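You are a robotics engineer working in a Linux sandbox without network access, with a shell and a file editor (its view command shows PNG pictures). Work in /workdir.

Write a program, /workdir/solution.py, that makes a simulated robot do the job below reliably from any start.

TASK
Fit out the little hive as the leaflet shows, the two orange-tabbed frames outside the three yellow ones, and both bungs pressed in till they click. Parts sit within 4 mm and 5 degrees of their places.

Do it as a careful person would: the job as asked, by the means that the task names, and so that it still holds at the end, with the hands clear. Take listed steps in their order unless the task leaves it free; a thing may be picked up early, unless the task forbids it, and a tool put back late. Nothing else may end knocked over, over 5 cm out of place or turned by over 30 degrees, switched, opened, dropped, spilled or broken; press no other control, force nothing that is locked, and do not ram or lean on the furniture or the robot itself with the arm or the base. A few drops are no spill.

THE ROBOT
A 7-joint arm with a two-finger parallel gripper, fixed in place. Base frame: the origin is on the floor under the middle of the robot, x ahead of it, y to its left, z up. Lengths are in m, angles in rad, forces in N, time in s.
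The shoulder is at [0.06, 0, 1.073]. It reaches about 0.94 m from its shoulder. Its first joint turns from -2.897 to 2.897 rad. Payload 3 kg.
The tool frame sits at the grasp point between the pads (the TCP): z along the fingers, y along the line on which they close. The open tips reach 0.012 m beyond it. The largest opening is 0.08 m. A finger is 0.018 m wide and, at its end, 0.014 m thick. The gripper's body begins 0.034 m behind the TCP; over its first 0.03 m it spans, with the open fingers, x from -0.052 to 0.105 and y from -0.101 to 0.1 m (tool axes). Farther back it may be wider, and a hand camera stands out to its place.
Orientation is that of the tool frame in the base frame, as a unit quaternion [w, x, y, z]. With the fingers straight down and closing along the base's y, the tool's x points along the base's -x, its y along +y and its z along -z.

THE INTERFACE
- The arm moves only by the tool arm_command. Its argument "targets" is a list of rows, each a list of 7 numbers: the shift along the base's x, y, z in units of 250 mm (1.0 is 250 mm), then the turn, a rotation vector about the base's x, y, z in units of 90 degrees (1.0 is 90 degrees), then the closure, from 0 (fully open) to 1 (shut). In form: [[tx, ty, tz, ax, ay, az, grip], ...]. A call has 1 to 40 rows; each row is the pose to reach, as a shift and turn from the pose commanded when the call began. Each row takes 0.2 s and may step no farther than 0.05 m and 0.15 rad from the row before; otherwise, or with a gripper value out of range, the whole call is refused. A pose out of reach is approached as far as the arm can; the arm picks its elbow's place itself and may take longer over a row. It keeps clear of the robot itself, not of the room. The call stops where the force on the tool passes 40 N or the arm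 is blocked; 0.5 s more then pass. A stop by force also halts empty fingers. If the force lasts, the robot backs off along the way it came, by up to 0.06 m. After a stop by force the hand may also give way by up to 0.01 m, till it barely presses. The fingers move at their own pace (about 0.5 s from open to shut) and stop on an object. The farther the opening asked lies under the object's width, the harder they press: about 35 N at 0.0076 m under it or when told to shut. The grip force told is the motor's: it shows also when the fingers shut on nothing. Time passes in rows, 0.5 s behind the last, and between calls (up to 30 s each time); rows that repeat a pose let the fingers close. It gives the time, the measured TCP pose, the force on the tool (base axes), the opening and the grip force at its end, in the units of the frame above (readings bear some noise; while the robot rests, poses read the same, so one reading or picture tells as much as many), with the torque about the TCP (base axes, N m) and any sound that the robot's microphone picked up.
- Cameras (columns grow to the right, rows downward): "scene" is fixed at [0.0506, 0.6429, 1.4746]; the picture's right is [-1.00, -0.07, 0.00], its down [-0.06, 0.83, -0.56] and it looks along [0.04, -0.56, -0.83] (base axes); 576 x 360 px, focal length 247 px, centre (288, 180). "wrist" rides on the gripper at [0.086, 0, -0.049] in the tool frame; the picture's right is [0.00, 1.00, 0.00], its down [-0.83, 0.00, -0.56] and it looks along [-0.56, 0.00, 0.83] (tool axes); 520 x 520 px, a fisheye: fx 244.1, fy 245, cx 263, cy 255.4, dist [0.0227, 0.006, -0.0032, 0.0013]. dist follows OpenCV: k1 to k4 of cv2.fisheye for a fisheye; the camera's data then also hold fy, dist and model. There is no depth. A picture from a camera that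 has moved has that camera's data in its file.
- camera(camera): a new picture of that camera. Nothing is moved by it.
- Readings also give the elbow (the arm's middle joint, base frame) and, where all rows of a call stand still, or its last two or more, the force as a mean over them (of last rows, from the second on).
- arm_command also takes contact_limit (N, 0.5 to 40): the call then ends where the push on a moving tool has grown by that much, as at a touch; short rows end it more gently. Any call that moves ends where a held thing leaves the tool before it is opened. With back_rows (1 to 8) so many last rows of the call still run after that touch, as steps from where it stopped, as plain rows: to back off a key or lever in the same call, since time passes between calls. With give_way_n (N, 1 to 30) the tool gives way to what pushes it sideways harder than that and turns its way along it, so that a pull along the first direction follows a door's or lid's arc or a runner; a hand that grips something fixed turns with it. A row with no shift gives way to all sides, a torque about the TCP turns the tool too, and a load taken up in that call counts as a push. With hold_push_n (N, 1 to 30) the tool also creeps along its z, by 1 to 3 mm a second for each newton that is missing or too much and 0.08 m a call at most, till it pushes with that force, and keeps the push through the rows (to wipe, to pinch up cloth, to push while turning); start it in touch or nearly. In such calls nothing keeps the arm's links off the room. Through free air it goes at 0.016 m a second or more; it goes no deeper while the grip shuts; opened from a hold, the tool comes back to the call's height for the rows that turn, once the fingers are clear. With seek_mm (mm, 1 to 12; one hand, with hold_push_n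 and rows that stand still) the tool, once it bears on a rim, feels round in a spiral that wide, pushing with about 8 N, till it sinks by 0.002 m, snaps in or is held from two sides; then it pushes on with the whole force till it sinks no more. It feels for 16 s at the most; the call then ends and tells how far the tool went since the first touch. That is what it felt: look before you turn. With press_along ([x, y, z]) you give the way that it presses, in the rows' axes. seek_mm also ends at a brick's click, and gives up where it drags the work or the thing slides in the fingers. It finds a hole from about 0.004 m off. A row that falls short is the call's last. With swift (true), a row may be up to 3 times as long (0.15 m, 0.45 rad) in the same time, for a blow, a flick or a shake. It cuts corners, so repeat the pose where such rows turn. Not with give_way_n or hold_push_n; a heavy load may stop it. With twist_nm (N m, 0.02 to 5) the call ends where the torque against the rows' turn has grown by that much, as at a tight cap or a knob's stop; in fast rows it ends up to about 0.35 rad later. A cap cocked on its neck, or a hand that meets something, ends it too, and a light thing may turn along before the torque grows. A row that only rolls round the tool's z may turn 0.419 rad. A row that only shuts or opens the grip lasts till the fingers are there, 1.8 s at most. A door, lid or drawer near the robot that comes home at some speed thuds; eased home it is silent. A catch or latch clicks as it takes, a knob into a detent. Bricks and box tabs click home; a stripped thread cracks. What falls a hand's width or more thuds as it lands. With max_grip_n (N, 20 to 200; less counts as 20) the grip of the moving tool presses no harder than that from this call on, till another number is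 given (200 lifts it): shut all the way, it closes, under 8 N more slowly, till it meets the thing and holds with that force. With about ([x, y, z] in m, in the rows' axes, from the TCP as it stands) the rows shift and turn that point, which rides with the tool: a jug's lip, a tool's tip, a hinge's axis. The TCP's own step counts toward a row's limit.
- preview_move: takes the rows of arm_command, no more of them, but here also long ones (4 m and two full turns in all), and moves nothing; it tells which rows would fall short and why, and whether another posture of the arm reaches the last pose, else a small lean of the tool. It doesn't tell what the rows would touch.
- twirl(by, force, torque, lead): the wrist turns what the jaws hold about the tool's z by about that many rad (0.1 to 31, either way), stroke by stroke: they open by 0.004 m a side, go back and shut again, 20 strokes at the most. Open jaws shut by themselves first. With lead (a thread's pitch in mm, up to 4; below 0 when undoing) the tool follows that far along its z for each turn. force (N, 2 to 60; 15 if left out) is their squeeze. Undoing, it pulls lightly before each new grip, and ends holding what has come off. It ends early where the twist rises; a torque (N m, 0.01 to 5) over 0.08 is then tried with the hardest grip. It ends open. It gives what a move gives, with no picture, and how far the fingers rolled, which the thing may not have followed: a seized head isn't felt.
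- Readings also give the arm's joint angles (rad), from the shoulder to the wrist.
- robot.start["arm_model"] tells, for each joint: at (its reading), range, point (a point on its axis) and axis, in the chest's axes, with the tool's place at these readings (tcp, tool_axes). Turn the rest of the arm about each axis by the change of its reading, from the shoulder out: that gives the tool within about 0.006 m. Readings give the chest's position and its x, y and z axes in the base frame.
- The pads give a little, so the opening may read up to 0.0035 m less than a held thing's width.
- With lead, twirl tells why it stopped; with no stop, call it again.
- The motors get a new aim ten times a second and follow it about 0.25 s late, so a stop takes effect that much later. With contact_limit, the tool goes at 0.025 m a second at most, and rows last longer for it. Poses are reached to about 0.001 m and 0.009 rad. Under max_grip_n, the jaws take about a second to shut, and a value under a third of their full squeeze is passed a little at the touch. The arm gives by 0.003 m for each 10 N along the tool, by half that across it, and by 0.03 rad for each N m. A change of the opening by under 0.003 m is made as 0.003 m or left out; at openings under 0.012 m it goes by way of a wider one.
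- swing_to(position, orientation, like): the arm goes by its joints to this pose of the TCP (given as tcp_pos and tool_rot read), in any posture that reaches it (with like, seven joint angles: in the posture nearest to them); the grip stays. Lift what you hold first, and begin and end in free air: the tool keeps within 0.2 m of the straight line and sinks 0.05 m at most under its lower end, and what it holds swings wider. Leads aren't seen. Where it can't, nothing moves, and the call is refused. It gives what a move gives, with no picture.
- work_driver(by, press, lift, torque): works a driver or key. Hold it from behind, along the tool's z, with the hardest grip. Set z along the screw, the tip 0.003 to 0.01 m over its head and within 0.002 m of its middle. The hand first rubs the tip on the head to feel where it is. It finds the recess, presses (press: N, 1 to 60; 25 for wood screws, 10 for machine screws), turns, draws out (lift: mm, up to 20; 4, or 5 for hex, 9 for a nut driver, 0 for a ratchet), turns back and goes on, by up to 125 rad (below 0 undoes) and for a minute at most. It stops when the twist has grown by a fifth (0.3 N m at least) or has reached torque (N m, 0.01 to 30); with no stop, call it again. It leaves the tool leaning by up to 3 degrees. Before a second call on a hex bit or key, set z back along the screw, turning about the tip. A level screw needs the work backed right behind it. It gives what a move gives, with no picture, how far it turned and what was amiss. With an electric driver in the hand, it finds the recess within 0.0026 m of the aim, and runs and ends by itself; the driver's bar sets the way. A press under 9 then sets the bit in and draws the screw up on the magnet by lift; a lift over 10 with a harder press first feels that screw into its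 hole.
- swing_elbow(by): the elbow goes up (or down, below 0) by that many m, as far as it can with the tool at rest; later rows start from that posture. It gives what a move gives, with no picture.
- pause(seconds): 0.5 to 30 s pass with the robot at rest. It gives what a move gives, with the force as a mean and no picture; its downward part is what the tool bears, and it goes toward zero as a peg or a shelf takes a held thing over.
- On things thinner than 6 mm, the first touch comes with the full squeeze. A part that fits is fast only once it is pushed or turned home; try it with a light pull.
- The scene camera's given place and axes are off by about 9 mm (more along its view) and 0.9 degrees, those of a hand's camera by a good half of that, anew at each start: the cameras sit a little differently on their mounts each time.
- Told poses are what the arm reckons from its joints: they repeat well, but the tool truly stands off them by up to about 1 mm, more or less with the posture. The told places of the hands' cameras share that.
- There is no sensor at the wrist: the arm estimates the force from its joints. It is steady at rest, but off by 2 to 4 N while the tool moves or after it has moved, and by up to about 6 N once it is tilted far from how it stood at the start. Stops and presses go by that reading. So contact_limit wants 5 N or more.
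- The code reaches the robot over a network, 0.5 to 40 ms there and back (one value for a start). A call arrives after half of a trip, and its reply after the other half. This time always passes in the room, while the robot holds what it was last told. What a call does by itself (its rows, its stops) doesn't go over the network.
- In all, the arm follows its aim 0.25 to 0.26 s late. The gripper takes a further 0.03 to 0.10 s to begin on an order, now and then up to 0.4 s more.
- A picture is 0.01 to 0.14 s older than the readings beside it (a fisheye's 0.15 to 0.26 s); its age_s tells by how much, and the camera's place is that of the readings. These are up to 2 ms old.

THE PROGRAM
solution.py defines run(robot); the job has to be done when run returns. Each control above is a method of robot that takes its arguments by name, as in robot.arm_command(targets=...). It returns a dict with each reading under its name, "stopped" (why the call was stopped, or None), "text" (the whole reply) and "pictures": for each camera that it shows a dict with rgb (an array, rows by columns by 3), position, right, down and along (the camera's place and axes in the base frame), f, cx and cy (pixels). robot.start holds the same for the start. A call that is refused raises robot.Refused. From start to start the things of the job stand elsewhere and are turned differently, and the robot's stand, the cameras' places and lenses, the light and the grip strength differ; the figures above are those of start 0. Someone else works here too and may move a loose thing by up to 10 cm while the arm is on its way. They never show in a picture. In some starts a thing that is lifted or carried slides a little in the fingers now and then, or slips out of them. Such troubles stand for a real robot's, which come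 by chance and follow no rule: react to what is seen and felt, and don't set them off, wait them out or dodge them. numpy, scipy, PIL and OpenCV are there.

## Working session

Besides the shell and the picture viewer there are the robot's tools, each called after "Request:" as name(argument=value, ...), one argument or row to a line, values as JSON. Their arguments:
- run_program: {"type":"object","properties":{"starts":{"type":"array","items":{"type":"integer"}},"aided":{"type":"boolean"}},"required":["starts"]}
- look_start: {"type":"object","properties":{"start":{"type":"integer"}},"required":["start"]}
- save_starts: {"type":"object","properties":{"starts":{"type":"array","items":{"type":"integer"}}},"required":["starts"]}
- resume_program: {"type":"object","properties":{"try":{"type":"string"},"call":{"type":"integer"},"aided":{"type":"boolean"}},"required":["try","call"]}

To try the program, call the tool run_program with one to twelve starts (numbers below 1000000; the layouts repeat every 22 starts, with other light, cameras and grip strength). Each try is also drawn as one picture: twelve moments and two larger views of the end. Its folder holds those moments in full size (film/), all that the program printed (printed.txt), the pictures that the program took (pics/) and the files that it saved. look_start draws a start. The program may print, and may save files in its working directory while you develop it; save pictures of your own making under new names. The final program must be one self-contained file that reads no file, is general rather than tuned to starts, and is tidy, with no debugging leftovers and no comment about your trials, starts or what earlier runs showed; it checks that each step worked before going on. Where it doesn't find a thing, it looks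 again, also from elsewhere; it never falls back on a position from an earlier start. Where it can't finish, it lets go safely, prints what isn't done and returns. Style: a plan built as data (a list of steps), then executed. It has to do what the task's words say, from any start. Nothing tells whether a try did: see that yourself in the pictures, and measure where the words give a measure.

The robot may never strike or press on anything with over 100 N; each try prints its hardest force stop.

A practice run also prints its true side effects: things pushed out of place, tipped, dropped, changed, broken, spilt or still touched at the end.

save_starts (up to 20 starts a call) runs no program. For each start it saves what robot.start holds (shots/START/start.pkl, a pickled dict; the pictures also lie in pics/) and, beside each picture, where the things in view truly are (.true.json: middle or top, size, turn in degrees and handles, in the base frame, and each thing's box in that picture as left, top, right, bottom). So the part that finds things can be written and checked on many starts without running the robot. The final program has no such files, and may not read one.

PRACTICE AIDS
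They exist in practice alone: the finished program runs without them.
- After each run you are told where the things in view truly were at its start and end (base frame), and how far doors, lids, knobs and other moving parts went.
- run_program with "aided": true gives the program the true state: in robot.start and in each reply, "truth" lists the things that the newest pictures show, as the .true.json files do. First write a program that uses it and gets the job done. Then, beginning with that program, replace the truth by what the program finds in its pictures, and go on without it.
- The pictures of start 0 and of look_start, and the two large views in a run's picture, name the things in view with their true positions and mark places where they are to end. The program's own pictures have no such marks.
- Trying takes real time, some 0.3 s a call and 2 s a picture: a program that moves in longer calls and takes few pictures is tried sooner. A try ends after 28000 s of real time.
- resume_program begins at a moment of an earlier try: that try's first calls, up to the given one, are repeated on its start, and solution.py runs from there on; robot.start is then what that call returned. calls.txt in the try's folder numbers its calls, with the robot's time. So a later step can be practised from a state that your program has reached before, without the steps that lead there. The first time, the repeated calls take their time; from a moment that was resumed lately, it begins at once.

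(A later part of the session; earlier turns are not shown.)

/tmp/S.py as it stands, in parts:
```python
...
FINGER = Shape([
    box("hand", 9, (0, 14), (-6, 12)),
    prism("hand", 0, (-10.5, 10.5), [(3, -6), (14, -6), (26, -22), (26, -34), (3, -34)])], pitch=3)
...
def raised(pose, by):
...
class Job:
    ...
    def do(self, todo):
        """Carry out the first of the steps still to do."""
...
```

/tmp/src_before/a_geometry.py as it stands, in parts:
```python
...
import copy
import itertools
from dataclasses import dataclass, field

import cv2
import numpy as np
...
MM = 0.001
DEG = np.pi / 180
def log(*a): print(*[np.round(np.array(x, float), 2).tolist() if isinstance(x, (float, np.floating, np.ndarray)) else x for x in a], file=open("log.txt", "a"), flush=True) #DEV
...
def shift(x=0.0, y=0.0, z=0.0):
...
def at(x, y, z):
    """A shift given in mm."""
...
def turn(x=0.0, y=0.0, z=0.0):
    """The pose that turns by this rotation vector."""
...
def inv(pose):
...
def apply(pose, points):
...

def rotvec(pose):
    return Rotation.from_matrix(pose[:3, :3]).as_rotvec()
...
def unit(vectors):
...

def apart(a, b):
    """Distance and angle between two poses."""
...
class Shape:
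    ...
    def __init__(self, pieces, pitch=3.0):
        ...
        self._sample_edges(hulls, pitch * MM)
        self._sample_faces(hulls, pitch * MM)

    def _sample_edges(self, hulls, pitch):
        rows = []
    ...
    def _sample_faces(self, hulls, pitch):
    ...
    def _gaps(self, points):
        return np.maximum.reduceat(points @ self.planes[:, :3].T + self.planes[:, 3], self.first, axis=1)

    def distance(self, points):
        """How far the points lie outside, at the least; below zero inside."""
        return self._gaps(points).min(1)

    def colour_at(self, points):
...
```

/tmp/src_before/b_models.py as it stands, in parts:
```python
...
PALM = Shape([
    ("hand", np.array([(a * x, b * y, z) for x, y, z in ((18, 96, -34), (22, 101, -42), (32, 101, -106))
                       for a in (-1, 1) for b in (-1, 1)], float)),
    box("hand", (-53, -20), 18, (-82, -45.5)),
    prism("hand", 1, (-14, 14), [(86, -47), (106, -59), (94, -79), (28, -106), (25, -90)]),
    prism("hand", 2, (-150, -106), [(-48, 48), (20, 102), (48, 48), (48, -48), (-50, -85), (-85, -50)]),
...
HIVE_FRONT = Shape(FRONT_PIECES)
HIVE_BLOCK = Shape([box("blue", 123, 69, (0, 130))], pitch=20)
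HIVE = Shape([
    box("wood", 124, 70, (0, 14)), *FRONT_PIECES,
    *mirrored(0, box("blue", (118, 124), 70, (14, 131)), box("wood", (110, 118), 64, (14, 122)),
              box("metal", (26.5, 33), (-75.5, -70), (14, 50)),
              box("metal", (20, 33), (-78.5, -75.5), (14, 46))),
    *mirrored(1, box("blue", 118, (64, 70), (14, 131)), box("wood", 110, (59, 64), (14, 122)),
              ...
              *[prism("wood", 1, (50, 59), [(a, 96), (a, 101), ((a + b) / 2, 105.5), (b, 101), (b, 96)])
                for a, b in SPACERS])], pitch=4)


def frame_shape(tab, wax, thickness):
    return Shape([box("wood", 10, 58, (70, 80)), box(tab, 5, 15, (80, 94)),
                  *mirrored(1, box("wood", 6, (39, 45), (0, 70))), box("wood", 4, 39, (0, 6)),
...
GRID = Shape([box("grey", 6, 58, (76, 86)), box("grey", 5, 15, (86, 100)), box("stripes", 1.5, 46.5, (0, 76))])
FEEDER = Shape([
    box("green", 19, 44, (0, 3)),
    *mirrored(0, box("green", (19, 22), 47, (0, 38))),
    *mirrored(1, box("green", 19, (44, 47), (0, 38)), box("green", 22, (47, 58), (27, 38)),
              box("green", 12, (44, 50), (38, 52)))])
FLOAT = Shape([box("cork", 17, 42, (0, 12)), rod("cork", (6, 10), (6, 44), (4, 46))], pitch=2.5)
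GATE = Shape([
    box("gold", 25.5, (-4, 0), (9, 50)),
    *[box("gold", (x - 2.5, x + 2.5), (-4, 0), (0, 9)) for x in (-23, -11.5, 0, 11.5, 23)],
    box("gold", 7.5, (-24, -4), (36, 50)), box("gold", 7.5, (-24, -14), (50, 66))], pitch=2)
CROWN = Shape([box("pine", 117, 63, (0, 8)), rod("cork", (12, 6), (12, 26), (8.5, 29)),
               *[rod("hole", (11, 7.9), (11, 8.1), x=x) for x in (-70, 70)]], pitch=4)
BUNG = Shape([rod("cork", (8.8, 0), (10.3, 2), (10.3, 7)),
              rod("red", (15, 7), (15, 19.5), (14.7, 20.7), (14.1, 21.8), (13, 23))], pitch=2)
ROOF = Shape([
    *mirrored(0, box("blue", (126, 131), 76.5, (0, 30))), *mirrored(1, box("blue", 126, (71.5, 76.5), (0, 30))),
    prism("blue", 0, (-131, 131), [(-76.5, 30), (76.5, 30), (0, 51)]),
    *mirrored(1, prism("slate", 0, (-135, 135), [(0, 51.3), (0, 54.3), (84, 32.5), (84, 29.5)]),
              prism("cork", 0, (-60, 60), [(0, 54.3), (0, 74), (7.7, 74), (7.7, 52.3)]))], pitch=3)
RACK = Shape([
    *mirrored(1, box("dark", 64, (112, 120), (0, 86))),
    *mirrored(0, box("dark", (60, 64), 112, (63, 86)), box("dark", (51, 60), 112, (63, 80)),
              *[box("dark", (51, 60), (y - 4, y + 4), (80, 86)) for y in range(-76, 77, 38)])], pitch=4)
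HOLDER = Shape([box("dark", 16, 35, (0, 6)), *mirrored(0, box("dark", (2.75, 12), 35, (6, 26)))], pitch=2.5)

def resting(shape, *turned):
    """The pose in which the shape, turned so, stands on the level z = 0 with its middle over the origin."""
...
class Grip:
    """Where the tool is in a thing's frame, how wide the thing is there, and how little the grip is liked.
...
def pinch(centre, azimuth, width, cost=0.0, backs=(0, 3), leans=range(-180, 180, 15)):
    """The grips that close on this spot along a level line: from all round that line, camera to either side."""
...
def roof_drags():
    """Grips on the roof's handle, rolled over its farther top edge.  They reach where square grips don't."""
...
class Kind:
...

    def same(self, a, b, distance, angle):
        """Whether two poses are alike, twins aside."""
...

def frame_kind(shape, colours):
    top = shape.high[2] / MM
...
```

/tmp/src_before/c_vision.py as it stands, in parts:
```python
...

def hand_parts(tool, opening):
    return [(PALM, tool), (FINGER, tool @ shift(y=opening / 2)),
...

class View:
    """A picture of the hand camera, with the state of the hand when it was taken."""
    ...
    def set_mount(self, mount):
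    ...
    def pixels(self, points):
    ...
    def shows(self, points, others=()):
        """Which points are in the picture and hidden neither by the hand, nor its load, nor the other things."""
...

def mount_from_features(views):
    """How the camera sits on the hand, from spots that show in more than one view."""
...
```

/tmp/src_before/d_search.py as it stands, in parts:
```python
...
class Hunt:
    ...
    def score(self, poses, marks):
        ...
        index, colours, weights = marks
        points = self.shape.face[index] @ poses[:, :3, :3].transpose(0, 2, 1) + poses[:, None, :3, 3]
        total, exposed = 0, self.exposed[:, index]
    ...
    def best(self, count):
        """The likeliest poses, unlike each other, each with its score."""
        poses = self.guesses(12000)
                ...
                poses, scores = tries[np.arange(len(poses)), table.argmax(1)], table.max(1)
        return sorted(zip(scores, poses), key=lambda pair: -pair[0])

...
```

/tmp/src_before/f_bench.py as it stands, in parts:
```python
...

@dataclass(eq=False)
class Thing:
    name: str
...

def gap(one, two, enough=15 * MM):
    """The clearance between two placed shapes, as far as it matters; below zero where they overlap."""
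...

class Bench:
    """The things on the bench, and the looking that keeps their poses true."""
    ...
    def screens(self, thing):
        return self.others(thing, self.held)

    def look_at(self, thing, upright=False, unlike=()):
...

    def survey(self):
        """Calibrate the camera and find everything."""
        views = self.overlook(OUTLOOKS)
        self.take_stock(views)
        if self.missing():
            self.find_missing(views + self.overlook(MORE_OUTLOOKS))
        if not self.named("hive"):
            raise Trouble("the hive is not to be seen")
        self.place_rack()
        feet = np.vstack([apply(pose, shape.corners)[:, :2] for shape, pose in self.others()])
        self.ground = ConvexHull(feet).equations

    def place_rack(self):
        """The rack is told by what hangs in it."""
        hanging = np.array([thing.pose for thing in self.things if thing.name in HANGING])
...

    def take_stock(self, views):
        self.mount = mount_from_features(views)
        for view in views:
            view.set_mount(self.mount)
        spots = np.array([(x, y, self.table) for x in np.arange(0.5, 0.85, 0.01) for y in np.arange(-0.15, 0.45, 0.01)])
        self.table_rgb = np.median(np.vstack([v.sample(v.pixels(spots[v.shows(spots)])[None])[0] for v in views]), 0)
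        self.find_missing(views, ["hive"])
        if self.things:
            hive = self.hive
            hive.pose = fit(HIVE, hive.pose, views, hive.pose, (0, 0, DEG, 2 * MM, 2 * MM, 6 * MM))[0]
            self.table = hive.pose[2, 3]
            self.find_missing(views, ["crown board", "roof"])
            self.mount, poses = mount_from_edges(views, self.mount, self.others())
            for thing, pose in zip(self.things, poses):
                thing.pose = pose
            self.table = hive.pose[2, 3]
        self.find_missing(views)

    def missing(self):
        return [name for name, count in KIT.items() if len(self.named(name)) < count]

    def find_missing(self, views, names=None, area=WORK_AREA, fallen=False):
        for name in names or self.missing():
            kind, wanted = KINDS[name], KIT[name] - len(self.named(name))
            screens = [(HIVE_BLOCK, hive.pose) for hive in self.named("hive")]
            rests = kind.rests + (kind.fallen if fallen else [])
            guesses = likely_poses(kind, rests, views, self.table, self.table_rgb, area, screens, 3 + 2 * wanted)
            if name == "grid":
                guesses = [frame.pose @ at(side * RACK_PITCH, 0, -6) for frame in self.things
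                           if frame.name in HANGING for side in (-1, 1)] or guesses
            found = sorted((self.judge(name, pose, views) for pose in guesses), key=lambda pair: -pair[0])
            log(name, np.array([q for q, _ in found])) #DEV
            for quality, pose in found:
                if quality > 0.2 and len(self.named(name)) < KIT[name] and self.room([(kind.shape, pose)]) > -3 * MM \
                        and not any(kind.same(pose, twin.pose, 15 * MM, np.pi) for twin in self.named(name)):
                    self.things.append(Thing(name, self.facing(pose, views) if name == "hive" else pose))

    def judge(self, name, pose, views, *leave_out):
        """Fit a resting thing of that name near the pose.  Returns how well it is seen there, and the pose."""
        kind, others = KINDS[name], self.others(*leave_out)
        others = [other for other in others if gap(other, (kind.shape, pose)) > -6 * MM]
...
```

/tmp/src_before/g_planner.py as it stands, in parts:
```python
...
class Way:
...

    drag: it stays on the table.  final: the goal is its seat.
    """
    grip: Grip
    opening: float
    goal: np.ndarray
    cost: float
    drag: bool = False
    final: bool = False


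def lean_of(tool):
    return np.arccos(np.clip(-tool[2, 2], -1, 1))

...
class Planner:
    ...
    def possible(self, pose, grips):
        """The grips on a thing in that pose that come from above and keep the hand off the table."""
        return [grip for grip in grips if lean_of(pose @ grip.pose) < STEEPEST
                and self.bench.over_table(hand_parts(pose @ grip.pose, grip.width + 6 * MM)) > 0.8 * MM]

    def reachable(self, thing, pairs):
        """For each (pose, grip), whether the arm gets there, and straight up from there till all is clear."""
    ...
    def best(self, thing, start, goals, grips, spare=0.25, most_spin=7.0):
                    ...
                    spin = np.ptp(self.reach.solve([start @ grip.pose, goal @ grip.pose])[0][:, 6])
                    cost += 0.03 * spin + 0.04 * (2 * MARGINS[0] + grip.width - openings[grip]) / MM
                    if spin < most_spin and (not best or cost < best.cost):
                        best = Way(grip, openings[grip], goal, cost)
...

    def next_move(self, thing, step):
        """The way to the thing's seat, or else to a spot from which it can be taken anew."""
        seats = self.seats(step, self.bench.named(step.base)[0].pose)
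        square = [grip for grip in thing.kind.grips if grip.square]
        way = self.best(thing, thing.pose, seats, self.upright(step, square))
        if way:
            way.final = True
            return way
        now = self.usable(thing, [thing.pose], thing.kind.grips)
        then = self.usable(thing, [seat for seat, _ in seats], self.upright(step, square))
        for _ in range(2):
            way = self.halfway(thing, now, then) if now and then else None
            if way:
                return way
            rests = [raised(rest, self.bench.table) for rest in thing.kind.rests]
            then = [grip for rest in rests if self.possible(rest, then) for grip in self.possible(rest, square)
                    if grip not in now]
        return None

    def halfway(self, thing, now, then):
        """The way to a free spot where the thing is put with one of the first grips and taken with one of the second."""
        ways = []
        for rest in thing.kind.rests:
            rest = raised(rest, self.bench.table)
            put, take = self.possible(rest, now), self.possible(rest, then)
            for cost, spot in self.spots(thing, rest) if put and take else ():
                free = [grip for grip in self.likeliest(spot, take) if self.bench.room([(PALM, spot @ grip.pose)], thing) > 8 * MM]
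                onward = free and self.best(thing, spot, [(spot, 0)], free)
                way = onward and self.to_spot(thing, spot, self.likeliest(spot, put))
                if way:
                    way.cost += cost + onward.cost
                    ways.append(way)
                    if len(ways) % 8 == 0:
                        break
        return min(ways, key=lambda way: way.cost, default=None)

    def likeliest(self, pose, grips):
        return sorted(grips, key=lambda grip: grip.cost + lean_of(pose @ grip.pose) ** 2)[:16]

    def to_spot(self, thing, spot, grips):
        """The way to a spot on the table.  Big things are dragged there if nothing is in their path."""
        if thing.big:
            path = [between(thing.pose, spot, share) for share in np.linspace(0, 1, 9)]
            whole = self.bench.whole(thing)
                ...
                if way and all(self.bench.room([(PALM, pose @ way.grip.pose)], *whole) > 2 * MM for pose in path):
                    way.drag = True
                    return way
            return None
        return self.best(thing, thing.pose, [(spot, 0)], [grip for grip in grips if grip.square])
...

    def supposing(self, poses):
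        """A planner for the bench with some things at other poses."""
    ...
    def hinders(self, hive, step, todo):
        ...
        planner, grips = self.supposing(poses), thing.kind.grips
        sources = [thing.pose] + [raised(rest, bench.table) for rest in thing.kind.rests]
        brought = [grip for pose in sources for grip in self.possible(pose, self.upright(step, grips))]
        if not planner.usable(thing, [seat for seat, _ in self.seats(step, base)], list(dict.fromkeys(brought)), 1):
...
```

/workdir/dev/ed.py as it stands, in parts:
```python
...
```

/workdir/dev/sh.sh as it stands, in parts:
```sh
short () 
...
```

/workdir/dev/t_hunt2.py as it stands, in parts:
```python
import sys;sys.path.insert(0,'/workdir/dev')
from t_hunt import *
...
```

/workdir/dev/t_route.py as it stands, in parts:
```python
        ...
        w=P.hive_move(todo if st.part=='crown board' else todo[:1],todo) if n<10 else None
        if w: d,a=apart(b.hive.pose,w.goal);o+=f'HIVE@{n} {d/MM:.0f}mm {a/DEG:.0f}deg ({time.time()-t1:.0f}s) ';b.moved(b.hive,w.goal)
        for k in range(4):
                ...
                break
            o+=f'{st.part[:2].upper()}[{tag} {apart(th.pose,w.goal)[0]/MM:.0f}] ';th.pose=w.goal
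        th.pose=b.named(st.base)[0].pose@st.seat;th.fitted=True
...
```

```bash
cd /workdir; . dev/sh.sh; cat > /tmp/e.py <<'E'
import sys;sys.path.insert(0,'/workdir/dev')
from ed import *
sub('a_geometry.py','''import itertools
from dataclasses import dataclass, field
''','''import itertools
from dataclasses import dataclass, field, replace
from functools import cached_property
''')
sub('a_geometry.py','''def rotvec(pose):''','''def apply_each(poses, points):
    return points @ poses[:, :3, :3].transpose(0, 2, 1) + poses[:, None, :3, 3]


def rotvec(pose):''')
sub('a_geometry.py','''        self._sample_faces(hulls, pitch * MM)
''','''        self._sample_faces(hulls, pitch * MM)
        self.balance = self.face.mean(0)
''')
sub('a_geometry.py','''self.planes[:, 3], self.first, axis=1)

    def distance(self, points):
        """How far the points lie outside, at the least; below zero inside."""
        return self._gaps(points).min(1)
''','''self.planes[:, 3], self.first, axis=-1)

    def distance(self, points):
        """How far the points lie outside, at the least; below zero inside."""
        return self._gaps(points).min(-1)
''')
between('b_models.py','def resting(','@dataclass(eq=False)\nclass Grip','''def grounded(shape, pose, level=0.0):
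    """The pose, raised or lowered till the shape's lowest corner is on the level."""
    return shift(z=level - apply(pose, shape.corners)[:, 2].min()) @ pose


def resting(shape, x=0, y=0):
    """The pose in which the shape, turned by so many degrees, lies on the level z = 0 with its middle over the origin."""
    pose = turn(x * DEG, y * DEG)
    return grounded(shape, shift(*-apply(pose, shape.middle)) @ pose)


''')
between('b_models.py','@dataclass\nclass Kind','    def same(','''def odd_grips(shape, count=1200):
    """Grips on two opposite sides of any of the shape's pieces, from any side: for a thing that has fallen."""
    random = np.random.default_rng(4)
    pad = np.array([(x, 0, z) for x in np.linspace(-8, 8, 7) for z in np.linspace(-5, 11, 7)]) * MM
    grips = []
    for (colour, corners), axis in itertools.product(zip(shape.colours, shape.pieces), range(3)):
        low, high = corners.min(0), corners.max(0)
        width = high[axis] - low[axis]
        if 5.5 * MM < width < 70 * MM and colour != "comb":
            line = np.eye(3)[axis] * random.choice([-1, 1], (count, 1))
            along = unit(np.cross(line, random.normal(size=(count, 3))))
            places = np.where(line, (low + high) / 2, random.uniform(low - 6 * MM, high + 6 * MM, (count, 3)))
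            poses = np.tile(np.eye(4), (count, 1, 1))
            poses[:, :3] = np.stack([np.cross(line, along), line, along, places], -1)
            one, two = (shape.distance(apply_each(poses, pad + (0, side * (width / 2 - MM), 0))) < 0 for side in (-1, 1))
            bite = (one & two).mean(1)
            palm, *fingers = hand_parts(np.eye(4), width + 3 * MM)
            fingers = np.vstack([apply(pose, finger.outline) for finger, pose in fingers])
            for pose, share in zip(poses[bite > 0.2], bite[bite > 0.2]):
                if shape.distance(apply(pose, fingers)).min() > 0.5 * MM and gap((PALM, pose), (shape, np.eye(4))) > 2 * MM:
                    lever = np.linalg.norm(apply(inv(pose), shape.balance)[::2])
                    grips.append(Grip(pose, width, 2 * max(0.6 - share, 0) + lever / 0.15))
    return grips


@dataclass
class Kind:
    """A sort of thing.

    colours: what it is told by.  rests: how it can lie on the table, the handiest first.  stowed: how else it is kept.
    twins: the turns that leave it looking the same.  vague: a smaller slide in the fingers can't be told.
    """
    shape: Shape
    colours: tuple
    grips: list = field(default_factory=list)
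    lies: tuple = ((0, 0),)
    stowed: list = field(default_factory=list)
    twins: list = field(default_factory=lambda: [np.eye(4), turn(z=np.pi)])
    round: bool = False
    vague: float = 0.0

    @cached_property
    def rests(self):
        return [resting(self.shape, *angles) for angles in self.lies]

    @cached_property
    def all_grips(self):
        return self.grips + [replace(grip, cost=grip.cost + 0.5) for grip in odd_grips(self.shape)]

    @cached_property
    def landings(self):
        """The ways to set it down: (rest, tilted pose from which it drops into that rest, cost)."""
        landings = []
        for (rank, rest), twin in itertools.product(enumerate(self.rests), self.twins):
            if not any(np.allclose((rest @ twin)[2], other[2], atol=0.01) for other, _, _ in landings):
                landings.append((rest @ twin, rest @ twin, 0.2 * rank))
                for axis in np.array([(1, 0), (-1, 0), (0, 1), (0, -1)]) * DEG:
                    tilted = [grounded(self.shape, turn(*(axis * angle)) @ rest @ twin) for angle in range(0, 91, 5)]
                    rising = np.diff([apply(pose, self.shape.balance)[2] for pose in tilted]) > 0
                    safe = int(0.62 * np.argmin(np.r_[rising, False]))
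                    landings += [(rest @ twin, tilted[k], 0.2 * rank + 0.3 + 0.1 * k) for k in range(2, safe + 1, 2)]
        return landings

''')
sub('b_models.py','rests: how it can lie on the table, the handiest first.  stowed: how else it is kept.','lies: how it is turned when at rest, the handiest way first.  stowed: how it is kept.')
between('b_models.py','def frame_kind(',None,'''def hanging_kind(shape, colours, lies):
    top = shape.high[2] / MM
    return Kind(shape, colours, pinch((0, 0, top - 1.3), 90, 30), lies, [at(0, 0, 104 - top)])


KINDS = {
    "hive": Kind(HIVE, ("blue",), [g for y in (-64.5, 64.5) for g in pinch((0, y, 120), 90, 11, 0, (0,), (-15, 0, 15))],
                 twins=[np.eye(4)]),
    "rack": Kind(RACK, ("dark",)),
    "holder": Kind(HOLDER, ("dark",)),
    "orange frame": hanging_kind(frame_shape("orange", "comb", 14), ("orange", "wood"), ((0, 0), (0, 87.3))),
    "yellow frame": hanging_kind(frame_shape("yellow", "sheet", 2), ("yellow", "wood"), ((0, 0), (0, 86.7))),
    "grid": hanging_kind(GRID, ("grey",), ((0, 86.6),)),
    "feeder": Kind(FEEDER, ("green",),
                   pinch((0, 45.5, 51), 0, 24) + pinch((0, -45.5, 51), 0, 24) + pinch((0, 0, 28), 0, 44),
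                   ((0, 0), (0, 90), (180, 0))),
    "float": Kind(FLOAT, ("cork",),
                  [g for azimuth in (0, 45, 90, 135) for g in pinch((0, 0, 39), azimuth, 12, 0.2 * (azimuth != 90), (0, 4, 9))],
                  ((0, 0), (0, 90), (0, 109))),
    "gate": Kind(GATE, ("gold",),
                 pinch((0, -19, 62), 0, 15, 0, (0, 3, 6), range(-60, 100, 5))
                 + pinch((0, -11, 61.5), 0, 15, 0.3, (0,), (-105, -90, -75))
                 + [g for z in (40, 30, 18) for g in pinch((0, -2, z), 0, 51, (40 - z) / 50, (0, 4))]
                 + [Grip(at(0, 0, 25) @ turn(x=-np.pi / 2) @ g.pose, g.width, g.cost) for g in pinch((0, 0, 0), 90, 50, 0.6)],
                 ((90, 0), (61, 0), (-90, 0)), twins=[np.eye(4)]),
    "crown board": Kind(CROWN, ("pine",),
                        [g for azimuth in (0, 45, 90, 135)
                         for g in pinch((0, 0, 22), azimuth, 24, 0.3 * (azimuth != 0), leans=range(-45, 46, 15))]),
    "bung": Kind(BUNG, ("red",), [g for azimuth in range(0, 180, 20) for g in pinch((0, 0, 21.5), azimuth, 30, 0, (0, 2))],
                 ((0, 0), (48.5, 0), (90, 0), (180, 0)), twins=[turn(z=a * DEG) for a in range(0, 360, 40)], round=True),
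    "roof": Kind(ROOF, ("slate", "cork"), pinch((0, 0, 68), 90, 16, 0, (0, 2), range(-40, 41, 10)) + roof_drags(),
                 vague=2.8 * MM),
}


''')
# move hand_parts and gap up
s=open('src/c_vision.py').read();i=s.index('def hand_parts');j=s.index('class View');hp=s[i:j];open('src/c_vision.py','w').write(s[:i]+s[j:])
sub('b_models.py','def grounded(',hp+'def grounded(')
s=open('src/f_bench.py').read();i=s.index('def gap(');j=s.index('class Bench');gp=s[i:j];open('src/f_bench.py','w').write(s[:i]+s[j:])
open('src/a_geometry.py','a').write(gp)
sub('d_search.py','points = self.shape.face[index] @ poses[:, :3, :3].transpose(0, 2, 1) + poses[:, None, :3, 3]','points = apply_each(poses, self.shape.face[index])')
E
python3 /tmp/e.py; tail -32 src/a_geometry.py | head -14; cat > /tmp/v.py <<'E'
import sys;sys.path.insert(0,'/workdir/dev')
from lib import *
from collections import Counter
for n,k in KINDS.items():
    if n in('rack','holder','hive'): continue
    t=time.time();G=k.all_grips[len(k.grips):]
    print(n,len(k.grips),len(G),f'{time.time()-t:.1f}s',dict(Counter((round(g.width*1000),'xyz'[abs(g.pose[:3,1]).argmax()]) for g in G)),len(k.landings),[int(np.sum([np.allclose(l[0],r) for l in k.landings])) for r in k.rests],(k.shape.balance/MM).round(1))
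E
python3 /tmp/v.py
```

```text
            outside = (self.planes[:, :3] @ eye + self.planes[:, 3] - grow).astype(np.float32)
            rate = (rays[close] @ self.planes[:, :3].T + 1e-12).astype(np.float32)
            crossing = -outside / rate
            enters = np.maximum(np.maximum.reduceat(np.where(rate < 0, crossing, 0), self.first, axis=1), 0)
            leaves = np.minimum.reduceat(np.where(rate > 0, crossing, 1), self.first, axis=1)
            enters[enters >= np.minimum(leaves, 1)] = 1
            share[close], piece[close] = enters.min(1), enters.argmin(1)
        return share, piece

    def hides(self, eye, points, grow=-0.05 * MM):
        """Which of the points can't be seen from the eye."""
        return self.first_hit(eye, points, grow)[0] < 1


orange frame 96 577 1.4s {(20, 'x'): 369, (10, 'z'): 37, (10, 'x'): 78, (30, 'y'): 85, (12, 'x'): 6, (8, 'x'): 2} 41 [5, 18] [ 0.1 -0.6 47.2]
yellow frame 96 1278 1.6s {(20, 'x'): 369, (10, 'z'): 40, (10, 'x'): 78, (30, 'y'): 85, (12, 'x'): 461, (8, 'x'): 245} 41 [5, 18] [ 0.1  1.  47.5]
grid 96 611 0.5s {(12, 'x'): 358, (10, 'z'): 23, (10, 'x'): 135, (30, 'y'): 95} 42 [21] [ 0.   0.5 51. ]
feeder 288 1465 2.4s {(38, 'z'): 101, (44, 'x'): 1044, (11, 'z'): 72, (24, 'x'): 22, (6, 'y'): 226} 56 [17, 15, 9] [ 0.1  0.  18.2]
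float 576 1441 0.6s {(34, 'x'): 586, (12, 'z'): 481, (12, 'x'): 157, (12, 'y'): 217} 61 [15, 10, 13] [-0.1 -0.   9.3]
gate 582 1287 1.2s {(51, 'x'): 441, (41, 'z'): 10, (15, 'x'): 706, (14, 'z'): 8, (10, 'y'): 122} 40 [6, 16, 18] [-0.3 -6.1 32.3]
crown board 112 245 1.4s {(8, 'z'): 164, (24, 'x'): 46, (24, 'y'): 35} 21 [21] [ 0.7 -0.4  4.5]
bung 864 677 0.6s {(30, 'x'): 347, (30, 'y'): 330} 100 [9, 2, 4, 13] [-0.1 -0.3 12.4]
roof 576 0 1.5s {} 17 [17] [-0.1 -0.1 34.1]
```

```bash
cd /workdir; . dev/sh.sh; cat > /tmp/e.py <<'E'
import sys;sys.path.insert(0,'/workdir/dev')
from ed import *
between('b_models.py','def odd_grips(','@dataclass\nclass Kind','''def odd_grips(shape, count=7000, most=450):
    """Grips on two opposite sides of any of the shape's pieces, from any side: for a thing that has fallen."""
    random = np.random.default_rng(4)
    pad = np.array([(x, 0, z) for x in np.linspace(-8, 8, 6) for z in np.linspace(-5, 11, 6)]) * MM
    grips = []
    for (colour, corners), axis in itertools.product(zip(shape.colours, shape.pieces), range(3)):
        low, high = corners.min(0), corners.max(0)
        width = high[axis] - low[axis]
        if not 5.5 * MM < width < 70 * MM or colour == "comb":
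            continue
        line = np.eye(3)[axis] * random.choice([-1, 1], (count, 1))
        along = unit(np.cross(line, random.normal(size=(count, 3))))
        places = np.where(line, (low + high) / 2, random.uniform(low - 8 * MM, high + 8 * MM, (count, 3)))
        poses = np.tile(np.eye(4), (count, 1, 1))
        poses[:, :3] = np.stack([np.cross(line, along), line, along, places], -1)
        one, two = (shape.distance(apply_each(poses, pad + (0, side * (width / 2 - MM), 0))) < 0 for side in (-1, 1))
        bites = (one & two).mean(1)
        fingers = np.vstack([apply(pose, finger.outline) for finger, pose in hand_parts(np.eye(4), width + 3 * MM)[1:]])
        fitting = (Grip(pose, width, 2 * max(0.6 - bite, 0) + np.linalg.norm(apply(inv(pose), shape.balance)[::2]) / 0.15)
                   for pose, bite in zip(poses, bites)
                   if bite > 0.2 and shape.distance(apply(pose, fingers)).min() > 0.5 * MM
                   and gap((PALM, pose), (shape, np.eye(4))) > 2 * MM)
        grips += itertools.islice(fitting, most)
    return grips


''')
sub('b_models.py','''def frame_shape(''','''SLOTS = (-93, -64, -35, -6, 23, 47.5, 83)


def frame_shape(''')
sub('b_models.py','''pitch=4)


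SLOTS = (-93, -64, -35, -6, 23, 47.5, 83)
''','''pitch=4)
SLOTS = (-93, -64, -35, -6, 23, 47.5, 83)
''')
# ---- bench
between('f_bench.py','    def survey(self):','    def place_rack','''    def survey(self):
        """Calibrate the camera and find everything."""
        views = self.overlook(OUTLOOKS)
        self.take_stock(views)
        if self.missing():
            views += self.overlook(MORE_OUTLOOKS)
            self.find_standing(views)
        if not self.named("hive"):
            raise Trouble("the hive is not to be seen")
        self.place_rack()
        feet = np.vstack([apply(pose, shape.corners)[:, :2] for shape, pose in self.others()])
        self.ground = ConvexHull(feet).equations

''')
between('f_bench.py','    def take_stock(',None,'''    def take_stock(self, views):
        self.mount = mount_from_features(views)
        for view in views:
            view.set_mount(self.mount)
        spots = np.array([(x, y, self.table) for x in np.arange(0.5, 0.85, 0.01) for y in np.arange(-0.15, 0.45, 0.01)])
        self.table_rgb = np.median(np.vstack([v.sample(v.pixels(spots[v.shows(spots)])[None])[0] for v in views]), 0)
        self.find_standing(views, ["hive"])
        if self.things:
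            hive = self.hive
            hive.pose = fit(HIVE, hive.pose, views, hive.pose, (0, 0, DEG, 2 * MM, 2 * MM, 6 * MM))[0]
            self.table = hive.pose[2, 3]
            self.find_standing(views, ["crown board", "roof"])
            self.mount, poses = mount_from_edges(views, self.mount, self.others())
            for thing, pose in zip(self.things, poses):
                thing.pose = pose
            self.table = hive.pose[2, 3]
        self.find_standing(views, [name for name in self.missing() if name != "gate"])
        gate = Thing("gate", np.eye(4))
        if self.search(gate, views, WORK_AREA) and self.is_seen(gate, views):
            self.things.append(gate)
        self.find_standing(views)

    def missing(self):
        return [name for name, count in KIT.items() if len(self.named(name)) < count]

    def find_standing(self, views, names=None):
        """Find the missing things that stand or hang as usual."""
        for name in names or self.missing():
            kind, wanted = KINDS[name], KIT[name] - len(self.named(name))
            screens = [(HIVE_BLOCK, hive.pose) for hive in self.named("hive")]
            beside = [frame.pose @ at(side * RACK_PITCH, 0, -6) for frame in self.things for side in (-1, 1)
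                      if frame.name in HANGING and name == "grid"]
            guesses = beside or likely_poses(kind, kind.stowed or kind.rests[:1], views, self.table, self.table_rgb,
                                             WORK_AREA, screens, 3 + 2 * wanted)
            found = sorted((self.judge(kind, pose, views) for pose in guesses), key=lambda pair: -pair[0])
            log(name, np.array([q for q, _ in found])) #DEV
            for quality, pose in found:
                if quality > 0.2 and len(self.named(name)) < KIT[name] and self.room([(kind.shape, pose)]) > -3 * MM \\
                        and not any(kind.same(pose, twin.pose, 15 * MM, np.pi) for twin in self.named(name)):
                    self.things.append(Thing(name, self.facing(pose, views) if name == "hive" else pose))

    def judge(self, kind, pose, views):
        """Fit a standing thing of that kind near the pose.  Returns how well it is seen there, and the pose."""
        others = [other for other in self.others() if gap(other, (kind.shape, pose)) > -6 * MM]
        views = best_views(kind.shape, pose, views, others)
        pose, edges = fit_standing(kind.shape, pose, views, others, 6 * MM, 0 if kind.round else 6 * DEG)
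        return edges * self.colour(kind, pose, views, others), pose

    def colour(self, kind, pose, views, others):
        """How well the kind's colours show.  Of a tilted thing, one of them may be hidden."""
        shares = [colour_share(kind.shape, pose, views, self.table_rgb, others, [c]) for c in kind.colours]
        return min(shares) if pose[2, 2] > 0.99 else colour_share(kind.shape, pose, views, self.table_rgb, others)

    def facing(self, pose, views):
        """Of the hive's two ways round, the one whose landing board and label are there."""
        def evidence(way):
            front = colour_share(HIVE_FRONT, way, views, self.table_rgb, [(HIVE_BLOCK, way)])
            way, edges = fit_standing(HIVE, way, views, (), 2 * MM, DEG)
            return edges + 0.3 * front, way
        return max(map(evidence, (pose, pose @ turn(z=np.pi))), key=lambda pair: pair[0])[1]

    def slots(self, thing):
        """The poses in which the thing may hang in the hive or in the rack."""
        if thing.name not in HANGING:
            return []
        hung = shift(z=-thing.shape.high[2])
        return ([hive.pose @ at(x, 0, 120) @ hung for hive in self.named("hive") for x in SLOTS]
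                + [rack.pose @ at(0, RACK_PITCH * k, 104) @ turn(z=np.pi / 2) @ hung
                   for rack in self.named("rack") for k in np.arange(-2.5, 3)])

    def search(self, thing, views, area, hints=()):
        """Give the thing the pose that the views speak for most, however it lies.  False if there is none."""
        kind, others = thing.kind, self.screens(thing)
        bounds = np.c_[area, (self.table - 8 * MM, self.table + 0.22)]
        hunt = Hunt(kind, views, others, self.table, self.table_rgb, bounds)
        screens = [(HIVE_BLOCK, hive.pose) for hive in self.named("hive") if hive is not thing]
        guesses = likely_poses(kind, kind.stowed + kind.rests, views, self.table, self.table_rgb, area, screens, 6)
        if thing.name == "hive":
            guesses = [self.facing(fit_standing(HIVE, pose, views, others)[0], views) for pose in guesses[:3]]
        else:
            guesses += [*hints, *self.slots(thing), *hunt.best(14)]
        marks, found = hunt.marks(600), []
        for size, count in ((1, len(guesses)), (1.6, 3), (0.6, 2)):
            for pose in guesses[:count]:
                near = best_views(kind.shape, pose, views, others)
                pose, edges = fit_freely(kind, pose, near, others, size)
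                shown = sum(len(visible_edges(kind.shape, pose, view, others)) for view in near)
                found.append(((edges - 0.3) * shown * np.sqrt(max(hunt.score(pose[None], marks)[0], 0.001)), pose))
            found.sort(key=lambda pair: -pair[0])
            guesses = [pose for _, pose in found]
        log("   search", thing.name, np.array([q for q, _ in found[:8]]), [np.round(apply(p, kind.shape.middle) / MM).tolist() for _, p in found[:1]]) #DEV
        if found and found[0][0] > 0:
            self.moved(thing, guesses[0])
            return True
        return False

    def is_seen(self, thing, views):
        """Whether the views show the thing where a search has put it.  If it lies on the table, it is laid flush."""
        kind, others = thing.kind, self.screens(thing)
        views = best_views(kind.shape, thing.pose, views, others, 5)
        pose, edges = fit_freely(kind, thing.pose, views, others, 0.6)
        for rest, _, _ in kind.landings if abs(self.over_table([(kind.shape, pose)])) < 6 * MM else ():
            if rest[2, :3] @ pose[2, :3] > np.cos(12 * DEG if kind.round else 7 * DEG):
                flush = grounded(kind.shape, turned_up(pose, rest[2, :3], kind.shape.middle), self.table)
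                flush, share = fit_standing(kind.shape, flush, views, others, 2 * MM, 2 * DEG * (not kind.round))
                if share > edges - 0.05:
                    pose, edges = flush, share
                break
        colour = colour_share(kind.shape, pose, views, self.table_rgb, others)
        log("   seen", thing.name, edges, colour, apply(pose, kind.shape.middle) / MM, np.arccos(pose[2, 2].clip(-1, 1)) / DEG) #DEV
        self.moved(thing, pose)
        return edges > 0.45 and colour > 0.3 and self.room([(kind.shape, pose)], *self.whole(thing), self.held) > -6 * MM

    def find_again(self, thing, hints=()):
        """Look for a thing that is not where it was: close by first, then all over the bench."""
        lost, nearby = thing.pose, thing.middle[:2] + np.array([[-0.22], [0.22]])
        views = self.look_over(thing.middle)
        for outlooks, area in (((), nearby), ((), nearby), (OUTLOOKS, WORK_AREA), (MORE_OUTLOOKS, WORK_AREA)):
            views += self.overlook(outlooks)
            if self.search(thing, views, area, hints):
                first = self.look_at(thing, upright=True)
                views += [first, self.look_at(thing, upright=True, unlike=[first])]
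                if self.is_seen(thing, views):
                    return
            self.moved(thing, lost)
        raise Trouble(f"the {thing.name} is not to be seen")


''')
sub('f_bench.py','''        return self.others(thing, self.held)
''','''        """The things that may hide this one."""
        return self.others(thing, self.held)
''')
sub('a_geometry.py','''def apart(a, b):''','''def turned_up(pose, up, about):
    """The pose, turned about a point of its own frame till a direction of that frame points straight up."""
    now, point = pose[:3, :3] @ up, apply(pose, about)
    axis = np.cross(now, (0, 0, 1))
    return shift(*point) @ turn(*(unit(axis) * np.arctan2(np.linalg.norm(axis), now[2]))) @ shift(*-point) @ pose


def apart(a, b):''')
sub('c_vision.py','''def mount_from_features(''','''def fit_freely(kind, pose, views, others, size):
    """The fit of a thing that may be tilted in any way.  A round one is given the roll that makes its x level."""
    spread = size * np.array([6 * DEG, 6 * DEG, 6 * DEG * (not kind.round), 4 * MM, 4 * MM, 4 * MM])
    pose, share = fit(kind.shape, pose, views, pose @ shift(*kind.shape.middle), spread, others)
    return pose @ turn(z=-np.arctan2(pose[2, 0], pose[2, 1]) * kind.round), share


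def best_views(shape, pose, views, others, count=4):
    """The views that show most of the placed shape."""
    middle = apply(pose, shape.middle)
    return sorted(views, key=lambda v: -len(visible_edges(shape, pose, v, others)) / np.linalg.norm(v.eye - middle))[:count]


def mount_from_features(''')
sub('d_search.py','''        """The likeliest poses, unlike each other, each with its score."""''','''        """The likeliest poses, unlike each other."""''')
sub('d_search.py','''        return sorted(zip(scores, poses), key=lambda pair: -pair[0])''','''        return list(poses)''')
E
python3 /tmp/e.py; grep -n "def screens" -A3 src/f_bench.py; cat dev/t_col.py | head -20
```

```text
138:    def screens(self, thing):
139-        """The things that may hide this one."""
140-        return self.others(thing, self.held)
141-
import sys;sys.path.insert(0,'/workdir/dev')
from lib import *
import pickle
M=pickle.load(open('dev/mounts.pkl','rb'))
SH={'hive box':HIVE,'full comb frame':KINDS['orange frame'].shape,'wax sheet frame':KINDS['yellow frame'].shape,'queen excluder grid':GRID,'green feeder':FEEDER,'cork float':FLOAT,'entrance gate':GATE,'crown board':CROWN,'hive roof':ROOF,'red bung':BUNG}
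def world(s):
    tr=truth(s);it=[(SH[t['name']],true_pose(t,SH[t['name']])) for t in tr]
    g=[t for t in tr if 'grid' in t['name']][0]['centre']
    return it+[(RACK,shift(g[0],g[1]-0.057,0.74)),(HOLDER,shift(g[0]-0.2084,g[1]+0.145,0.74))]
if __name__=='__main__':
  D={}
  for run,(m,H) in M.items():
    s=int(run.split('start')[1]);V=run_views(run,m)[:10];it=world(s);tabs=[]
    g=it[-2][1][:3,3]
    X=np.array([(g[0]+x,g[1]+y,0.74) for x in np.arange(-.27,.12,.01) for y in np.arange(-.2,.7,.01)])
    for v in V:
        p=X[v.shows(X,it)];c=v.sample(v.pixels(p)[None])[0];tabs.append(c)
    ref=np.median(np.vstack(tabs),0);print(s,ref.round(),[int(np.median(t[:,1])) for t in tabs])
    for v,t in zip(V,tabs):
        D.setdefault('table',[]).append(t/ref)
```

```bash
cd /workdir; . dev/sh.sh; cat > /tmp/e.py <<'E'
import sys;sys.path.insert(0,'/workdir/dev')
from ed import *
sub('f_bench.py','''        kind, others = thing.kind, self.screens(thing)
        bounds = np.c_[area, (self.table - 8 * MM, self.table + 0.22)]
''','''        kind, others = thing.kind, self.others(*self.whole(thing), self.held)
        bounds = np.c_[area, (self.table - 8 * MM, self.table + 0.22)]
''')
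sub('f_bench.py','''                near = best_views(kind.shape, pose, views, others)
                pose, edges = fit_freely''','''                self.moved(thing, pose)
                others = self.screens(thing)
                near = best_views(kind.shape, pose, views, others)
                pose, edges = fit_freely''')
sub('g_planner.py','''    drag: it stays on the table.  final: the goal is its seat.
    """
    grip: Grip
    opening: float
    goal: np.ndarray
    cost: float
''','''    rest: its pose after that, if it isn't put in its seat.  drag: it stays on the table.
    """
    grip: Grip
    opening: float
    goal: np.ndarray
    cost: float
    rest: np.ndarray = None
''')
sub('g_planner.py','''    drag: bool = False
    final: bool = False
''','''    drag: bool = False

    @property
    def final(self):
        return self.rest is None
''')
between('g_planner.py','''        return [grip for grip in grips if lean_of(pose @ grip.pose) < STEEPEST''','    def reachable','''        rows = pose[2] @ np.array([grip.pose for grip in grips]).reshape(-1, 4, 4)
        ups = np.c_[rows[:, 0], -np.abs(rows[:, 1]), rows[:, 2]]
        fingers = (ups @ FINGER.corners.T).min(1) + ups[:, 1] * [grip.width / 2 + 3 * MM for grip in grips]
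        lowest = rows[:, 3] + np.minimum(fingers, (rows[:, :3] @ PALM.corners.T).min(1))
        return list(itertools.compress(grips, (ups[:, 2] < -np.cos(STEEPEST)) & (lowest > self.bench.table + 0.8 * MM)))

''')
sub('g_planner.py','''                    cost += 0.03 * spin + 0.04 * (2 * MARGINS[0] + grip.width - openings[grip]) / MM
''','''                    cramped = max(0.0, 8 * MM - self.bench.room([(PALM, start @ grip.pose)], thing))
                    cost += 0.03 * spin + 0.04 * (2 * MARGINS[0] + grip.width - openings[grip] + 2 * cramped) / MM
''')
between('g_planner.py','    def next_move(','    def likeliest(','''    def next_move(self, thing, step):
        """The way to the thing's seat, or else to a spot from which it can be taken anew.

        Only if the usual grips won't do, any grip is tried, and a frame may go in from a leaning hand.
        """
        lenient = replace(step, lean=50 * DEG, fall=10 * MM) if thing.name in HANGING else step
        return self.first_move(thing, step, thing.kind.grips, 1) or self.first_move(thing, lenient, thing.kind.all_grips, 3)

    def first_move(self, thing, step, grips, most):
        """The first move of a plan that sets the thing down as seldom as it can, and `most` times at the most."""
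        seats = self.seats(step, self.bench.named(step.base)[0].pose)
        way = self.best(thing, thing.pose, seats, self.upright(step, grips))
        if way:
            return way
        now = self.usable(thing, [thing.pose], grips)
        then = self.usable(thing, [seat for seat, _ in seats], self.upright(step, grips), 250)
        for _ in range(most if now else 0):
            landings = [(raised(rest, self.bench.table), raised(tilted, self.bench.table), cost)
                        for rest, tilted, cost in thing.kind.landings]
            landings = [landing for landing in landings if self.possible(landing[0], then)]
            way = self.halfway(thing, landings, now, then)
            if way:
                return way
            then = list({grip: None for _, tilted, _ in landings for grip in self.possible(tilted, grips)
                         if grip.square and grip not in now})
        return None

    def halfway(self, thing, landings, now, then):
        """The way to a free spot where the thing is put with one of the first grips and taken with one of the second."""
        options = []
        for rest, tilted, cost in landings:
            put, take = (self.likeliest(pose, self.possible(pose, grips)) for pose, grips in ((tilted, now), (rest, then)))
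            if put:
                hardship = sum(grip.cost + lean_of(pose @ grip.pose) ** 2 for pose, grip in ((tilted, put[0]), (rest, take[0])))
                options.append((cost + hardship, cost, rest, tilted, put, take))
        ways = []
        for hardship, extra, rest, tilted, put, take in sorted(options, key=lambda option: option[0])[:5]:
            if ways and hardship > min(way.cost for way in ways):
                break
            for cost, spot in self.spots(thing, rest, 2500 if thing.big else 400):
                free = [grip for grip in take if self.bench.room([(PALM, spot @ grip.pose)], thing) > 8 * MM]
                onward = free and self.best(thing, spot, [(spot, 0)], free)
                way = onward and self.to_spot(thing, spot @ inv(rest) @ tilted, put)
                if way:
                    ways.append(replace(way, rest=spot, cost=way.cost + extra + cost + onward.cost))
                    if len(ways) % 8 == 0:
                        break
        return min(ways, key=lambda way: way.cost, default=None)

''')
sub('g_planner.py','''        """The way to a spot on the table.  Big things are dragged there if nothing is in their path."""
        if thing.big:
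''','''        """The way to a spot on the table.  Big things that stand on it are dragged, if nothing is in their path."""
        if thing.big and abs(thing.pose[2] - spot[2]).max() < 6 * MM:
''')
sub('g_planner.py','''                    way.drag = True
                    return way
''','''                    return replace(way, rest=spot, drag=True)
''')
sub('g_planner.py','''        sources = [thing.pose] + [raised(rest, bench.table) for rest in thing.kind.rests]
''','''        sources = [thing.pose] + [raised(rest, bench.table) for rest in thing.kind.stowed or thing.kind.rests[:2]]
''')
sub('g_planner.py','''    def supposing(''','''    def way_out(self, thing, hand):
        """The shift that gets the thing, and the hand that holds it, free of its neighbours: None if straight up will do."""
        def ease(way):
            parts = [(shape, shift(*(way * far)) @ pose) for shape, pose in [(thing.shape, thing.pose), *hand] for far in RISES[1:]]
            return min(self.bench.room(parts, thing), 0) + 4 * MM * way[2]
        axes = [axis * np.sign(axis[2]) for axis in thing.pose[:3, :3].T if 0.5 < abs(axis[2]) < 0.99]
        best = max(axes, key=ease, default=None)
        return shift(*(best * 70 * MM)) if axes and ease(best) > ease(np.array([0, 0, 1.0])) else None

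    def supposing(''')
E
python3 /tmp/e.py; sed -i "s/b.moved(b.hive,w.goal)/b.moved(b.hive,w.rest)/; s/th.pose=w.goal/th.pose=w.rest/" dev/t_route.py; time two dev/t_route.py '[0,1,2,3,4,5,6,7,8,9,10]' '[11,12,13,14,15,16,17,18,19,20,21]' | tee /tmp/route_after.txt
```

```text
 0 fe15>15 fl15>15 GA[15>14 256] ga56>2 fall17 bu15>15 bu15>15 RO[30>30 119] ro0>0  47s
 1 GA[45>16 127] ga56>2 fall17 HIVE@9 64mm 70deg (38s) bu15>15 bu15>15 ro20>20  58s
 2 fl15>15 GA[15>14 34] ga56>2 fall17 RO[21>21 70] ro10>10  83s
 3 GA[0>9 76] ga56>2 fall17 ro20>20  12s
 4 fl15>15 GA[15>14 22] ga56>3 fall17 bu15>15 RO[13>13 58] ro0>0  103s
 5 fl15>15 GA[1>1 43] ga56>2 fall17 RO[31>31 121] ro10>10  43s
 6 GA[15>14 239] ga56>2 fall17 ro10>10  37s
 7 ga27>7 fall0 ro30>30  3s
 8 or15>15 FL[30>30 287] fl0>0 GA[15>14 99] ga56>2 fall17 ro40>40  36s
 9 GA[15>14 60] ga56>2 fall17 bu15>15 RO[30>30 153] ro0>0  48s
10 fl15>15 GA[15>14 167] ga56>2 fall17 RO[13>13 61] ro0>0  74s
11 or15>15 gr15>15 HIVE@6 48mm 15deg (2s) fe15>15 fl15>15 GA[15>14 53] ga56>2 fall17 cr15>15 BU[30>30 110] bu0>0 bu15>15 RO[24>24 89] ro10>10  79s
12 fe15>15 HIVE@8 39mm 0deg (3s) ga56>2 fall17 bu15>15 RO[31>31 104] ro0>0  27s
13 GA[0>9 227] ga56>2 fall17 cr15>15  14s
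14 or15>15 ye15>15 GA[15>14 63] ga56>2 fall17 RO[31>31 131] ro0>0  46s
15 GA[15>14 53] ga56>3 fall17 bu15>15 bu15>15 ro20>20  32s
16 GA[15>14 412] ga56>2 fall17 RO[21>21 74] ro0>0  109s
17 GA[1>1 169] ga56>2 fall17 RO[30>30 112] ro0>0  83s
18 GA[15>14 46] ga56>2 fall17 RO[31>31 82] ro10>10  73s
19 GA[15>4 24] ga56>2 fall17 ro30>30  23s
20 GA[15>14 115] ga56>2 fall17 cr15>15 bu15>15 bu15>15 RO[21>21 80] ro20>20  47s
21 GA[30>26 317] ga56>3 fall17 ro20>20  23s
real	9m18.836s
user	18m15.096s
sys	0m0.344s
```

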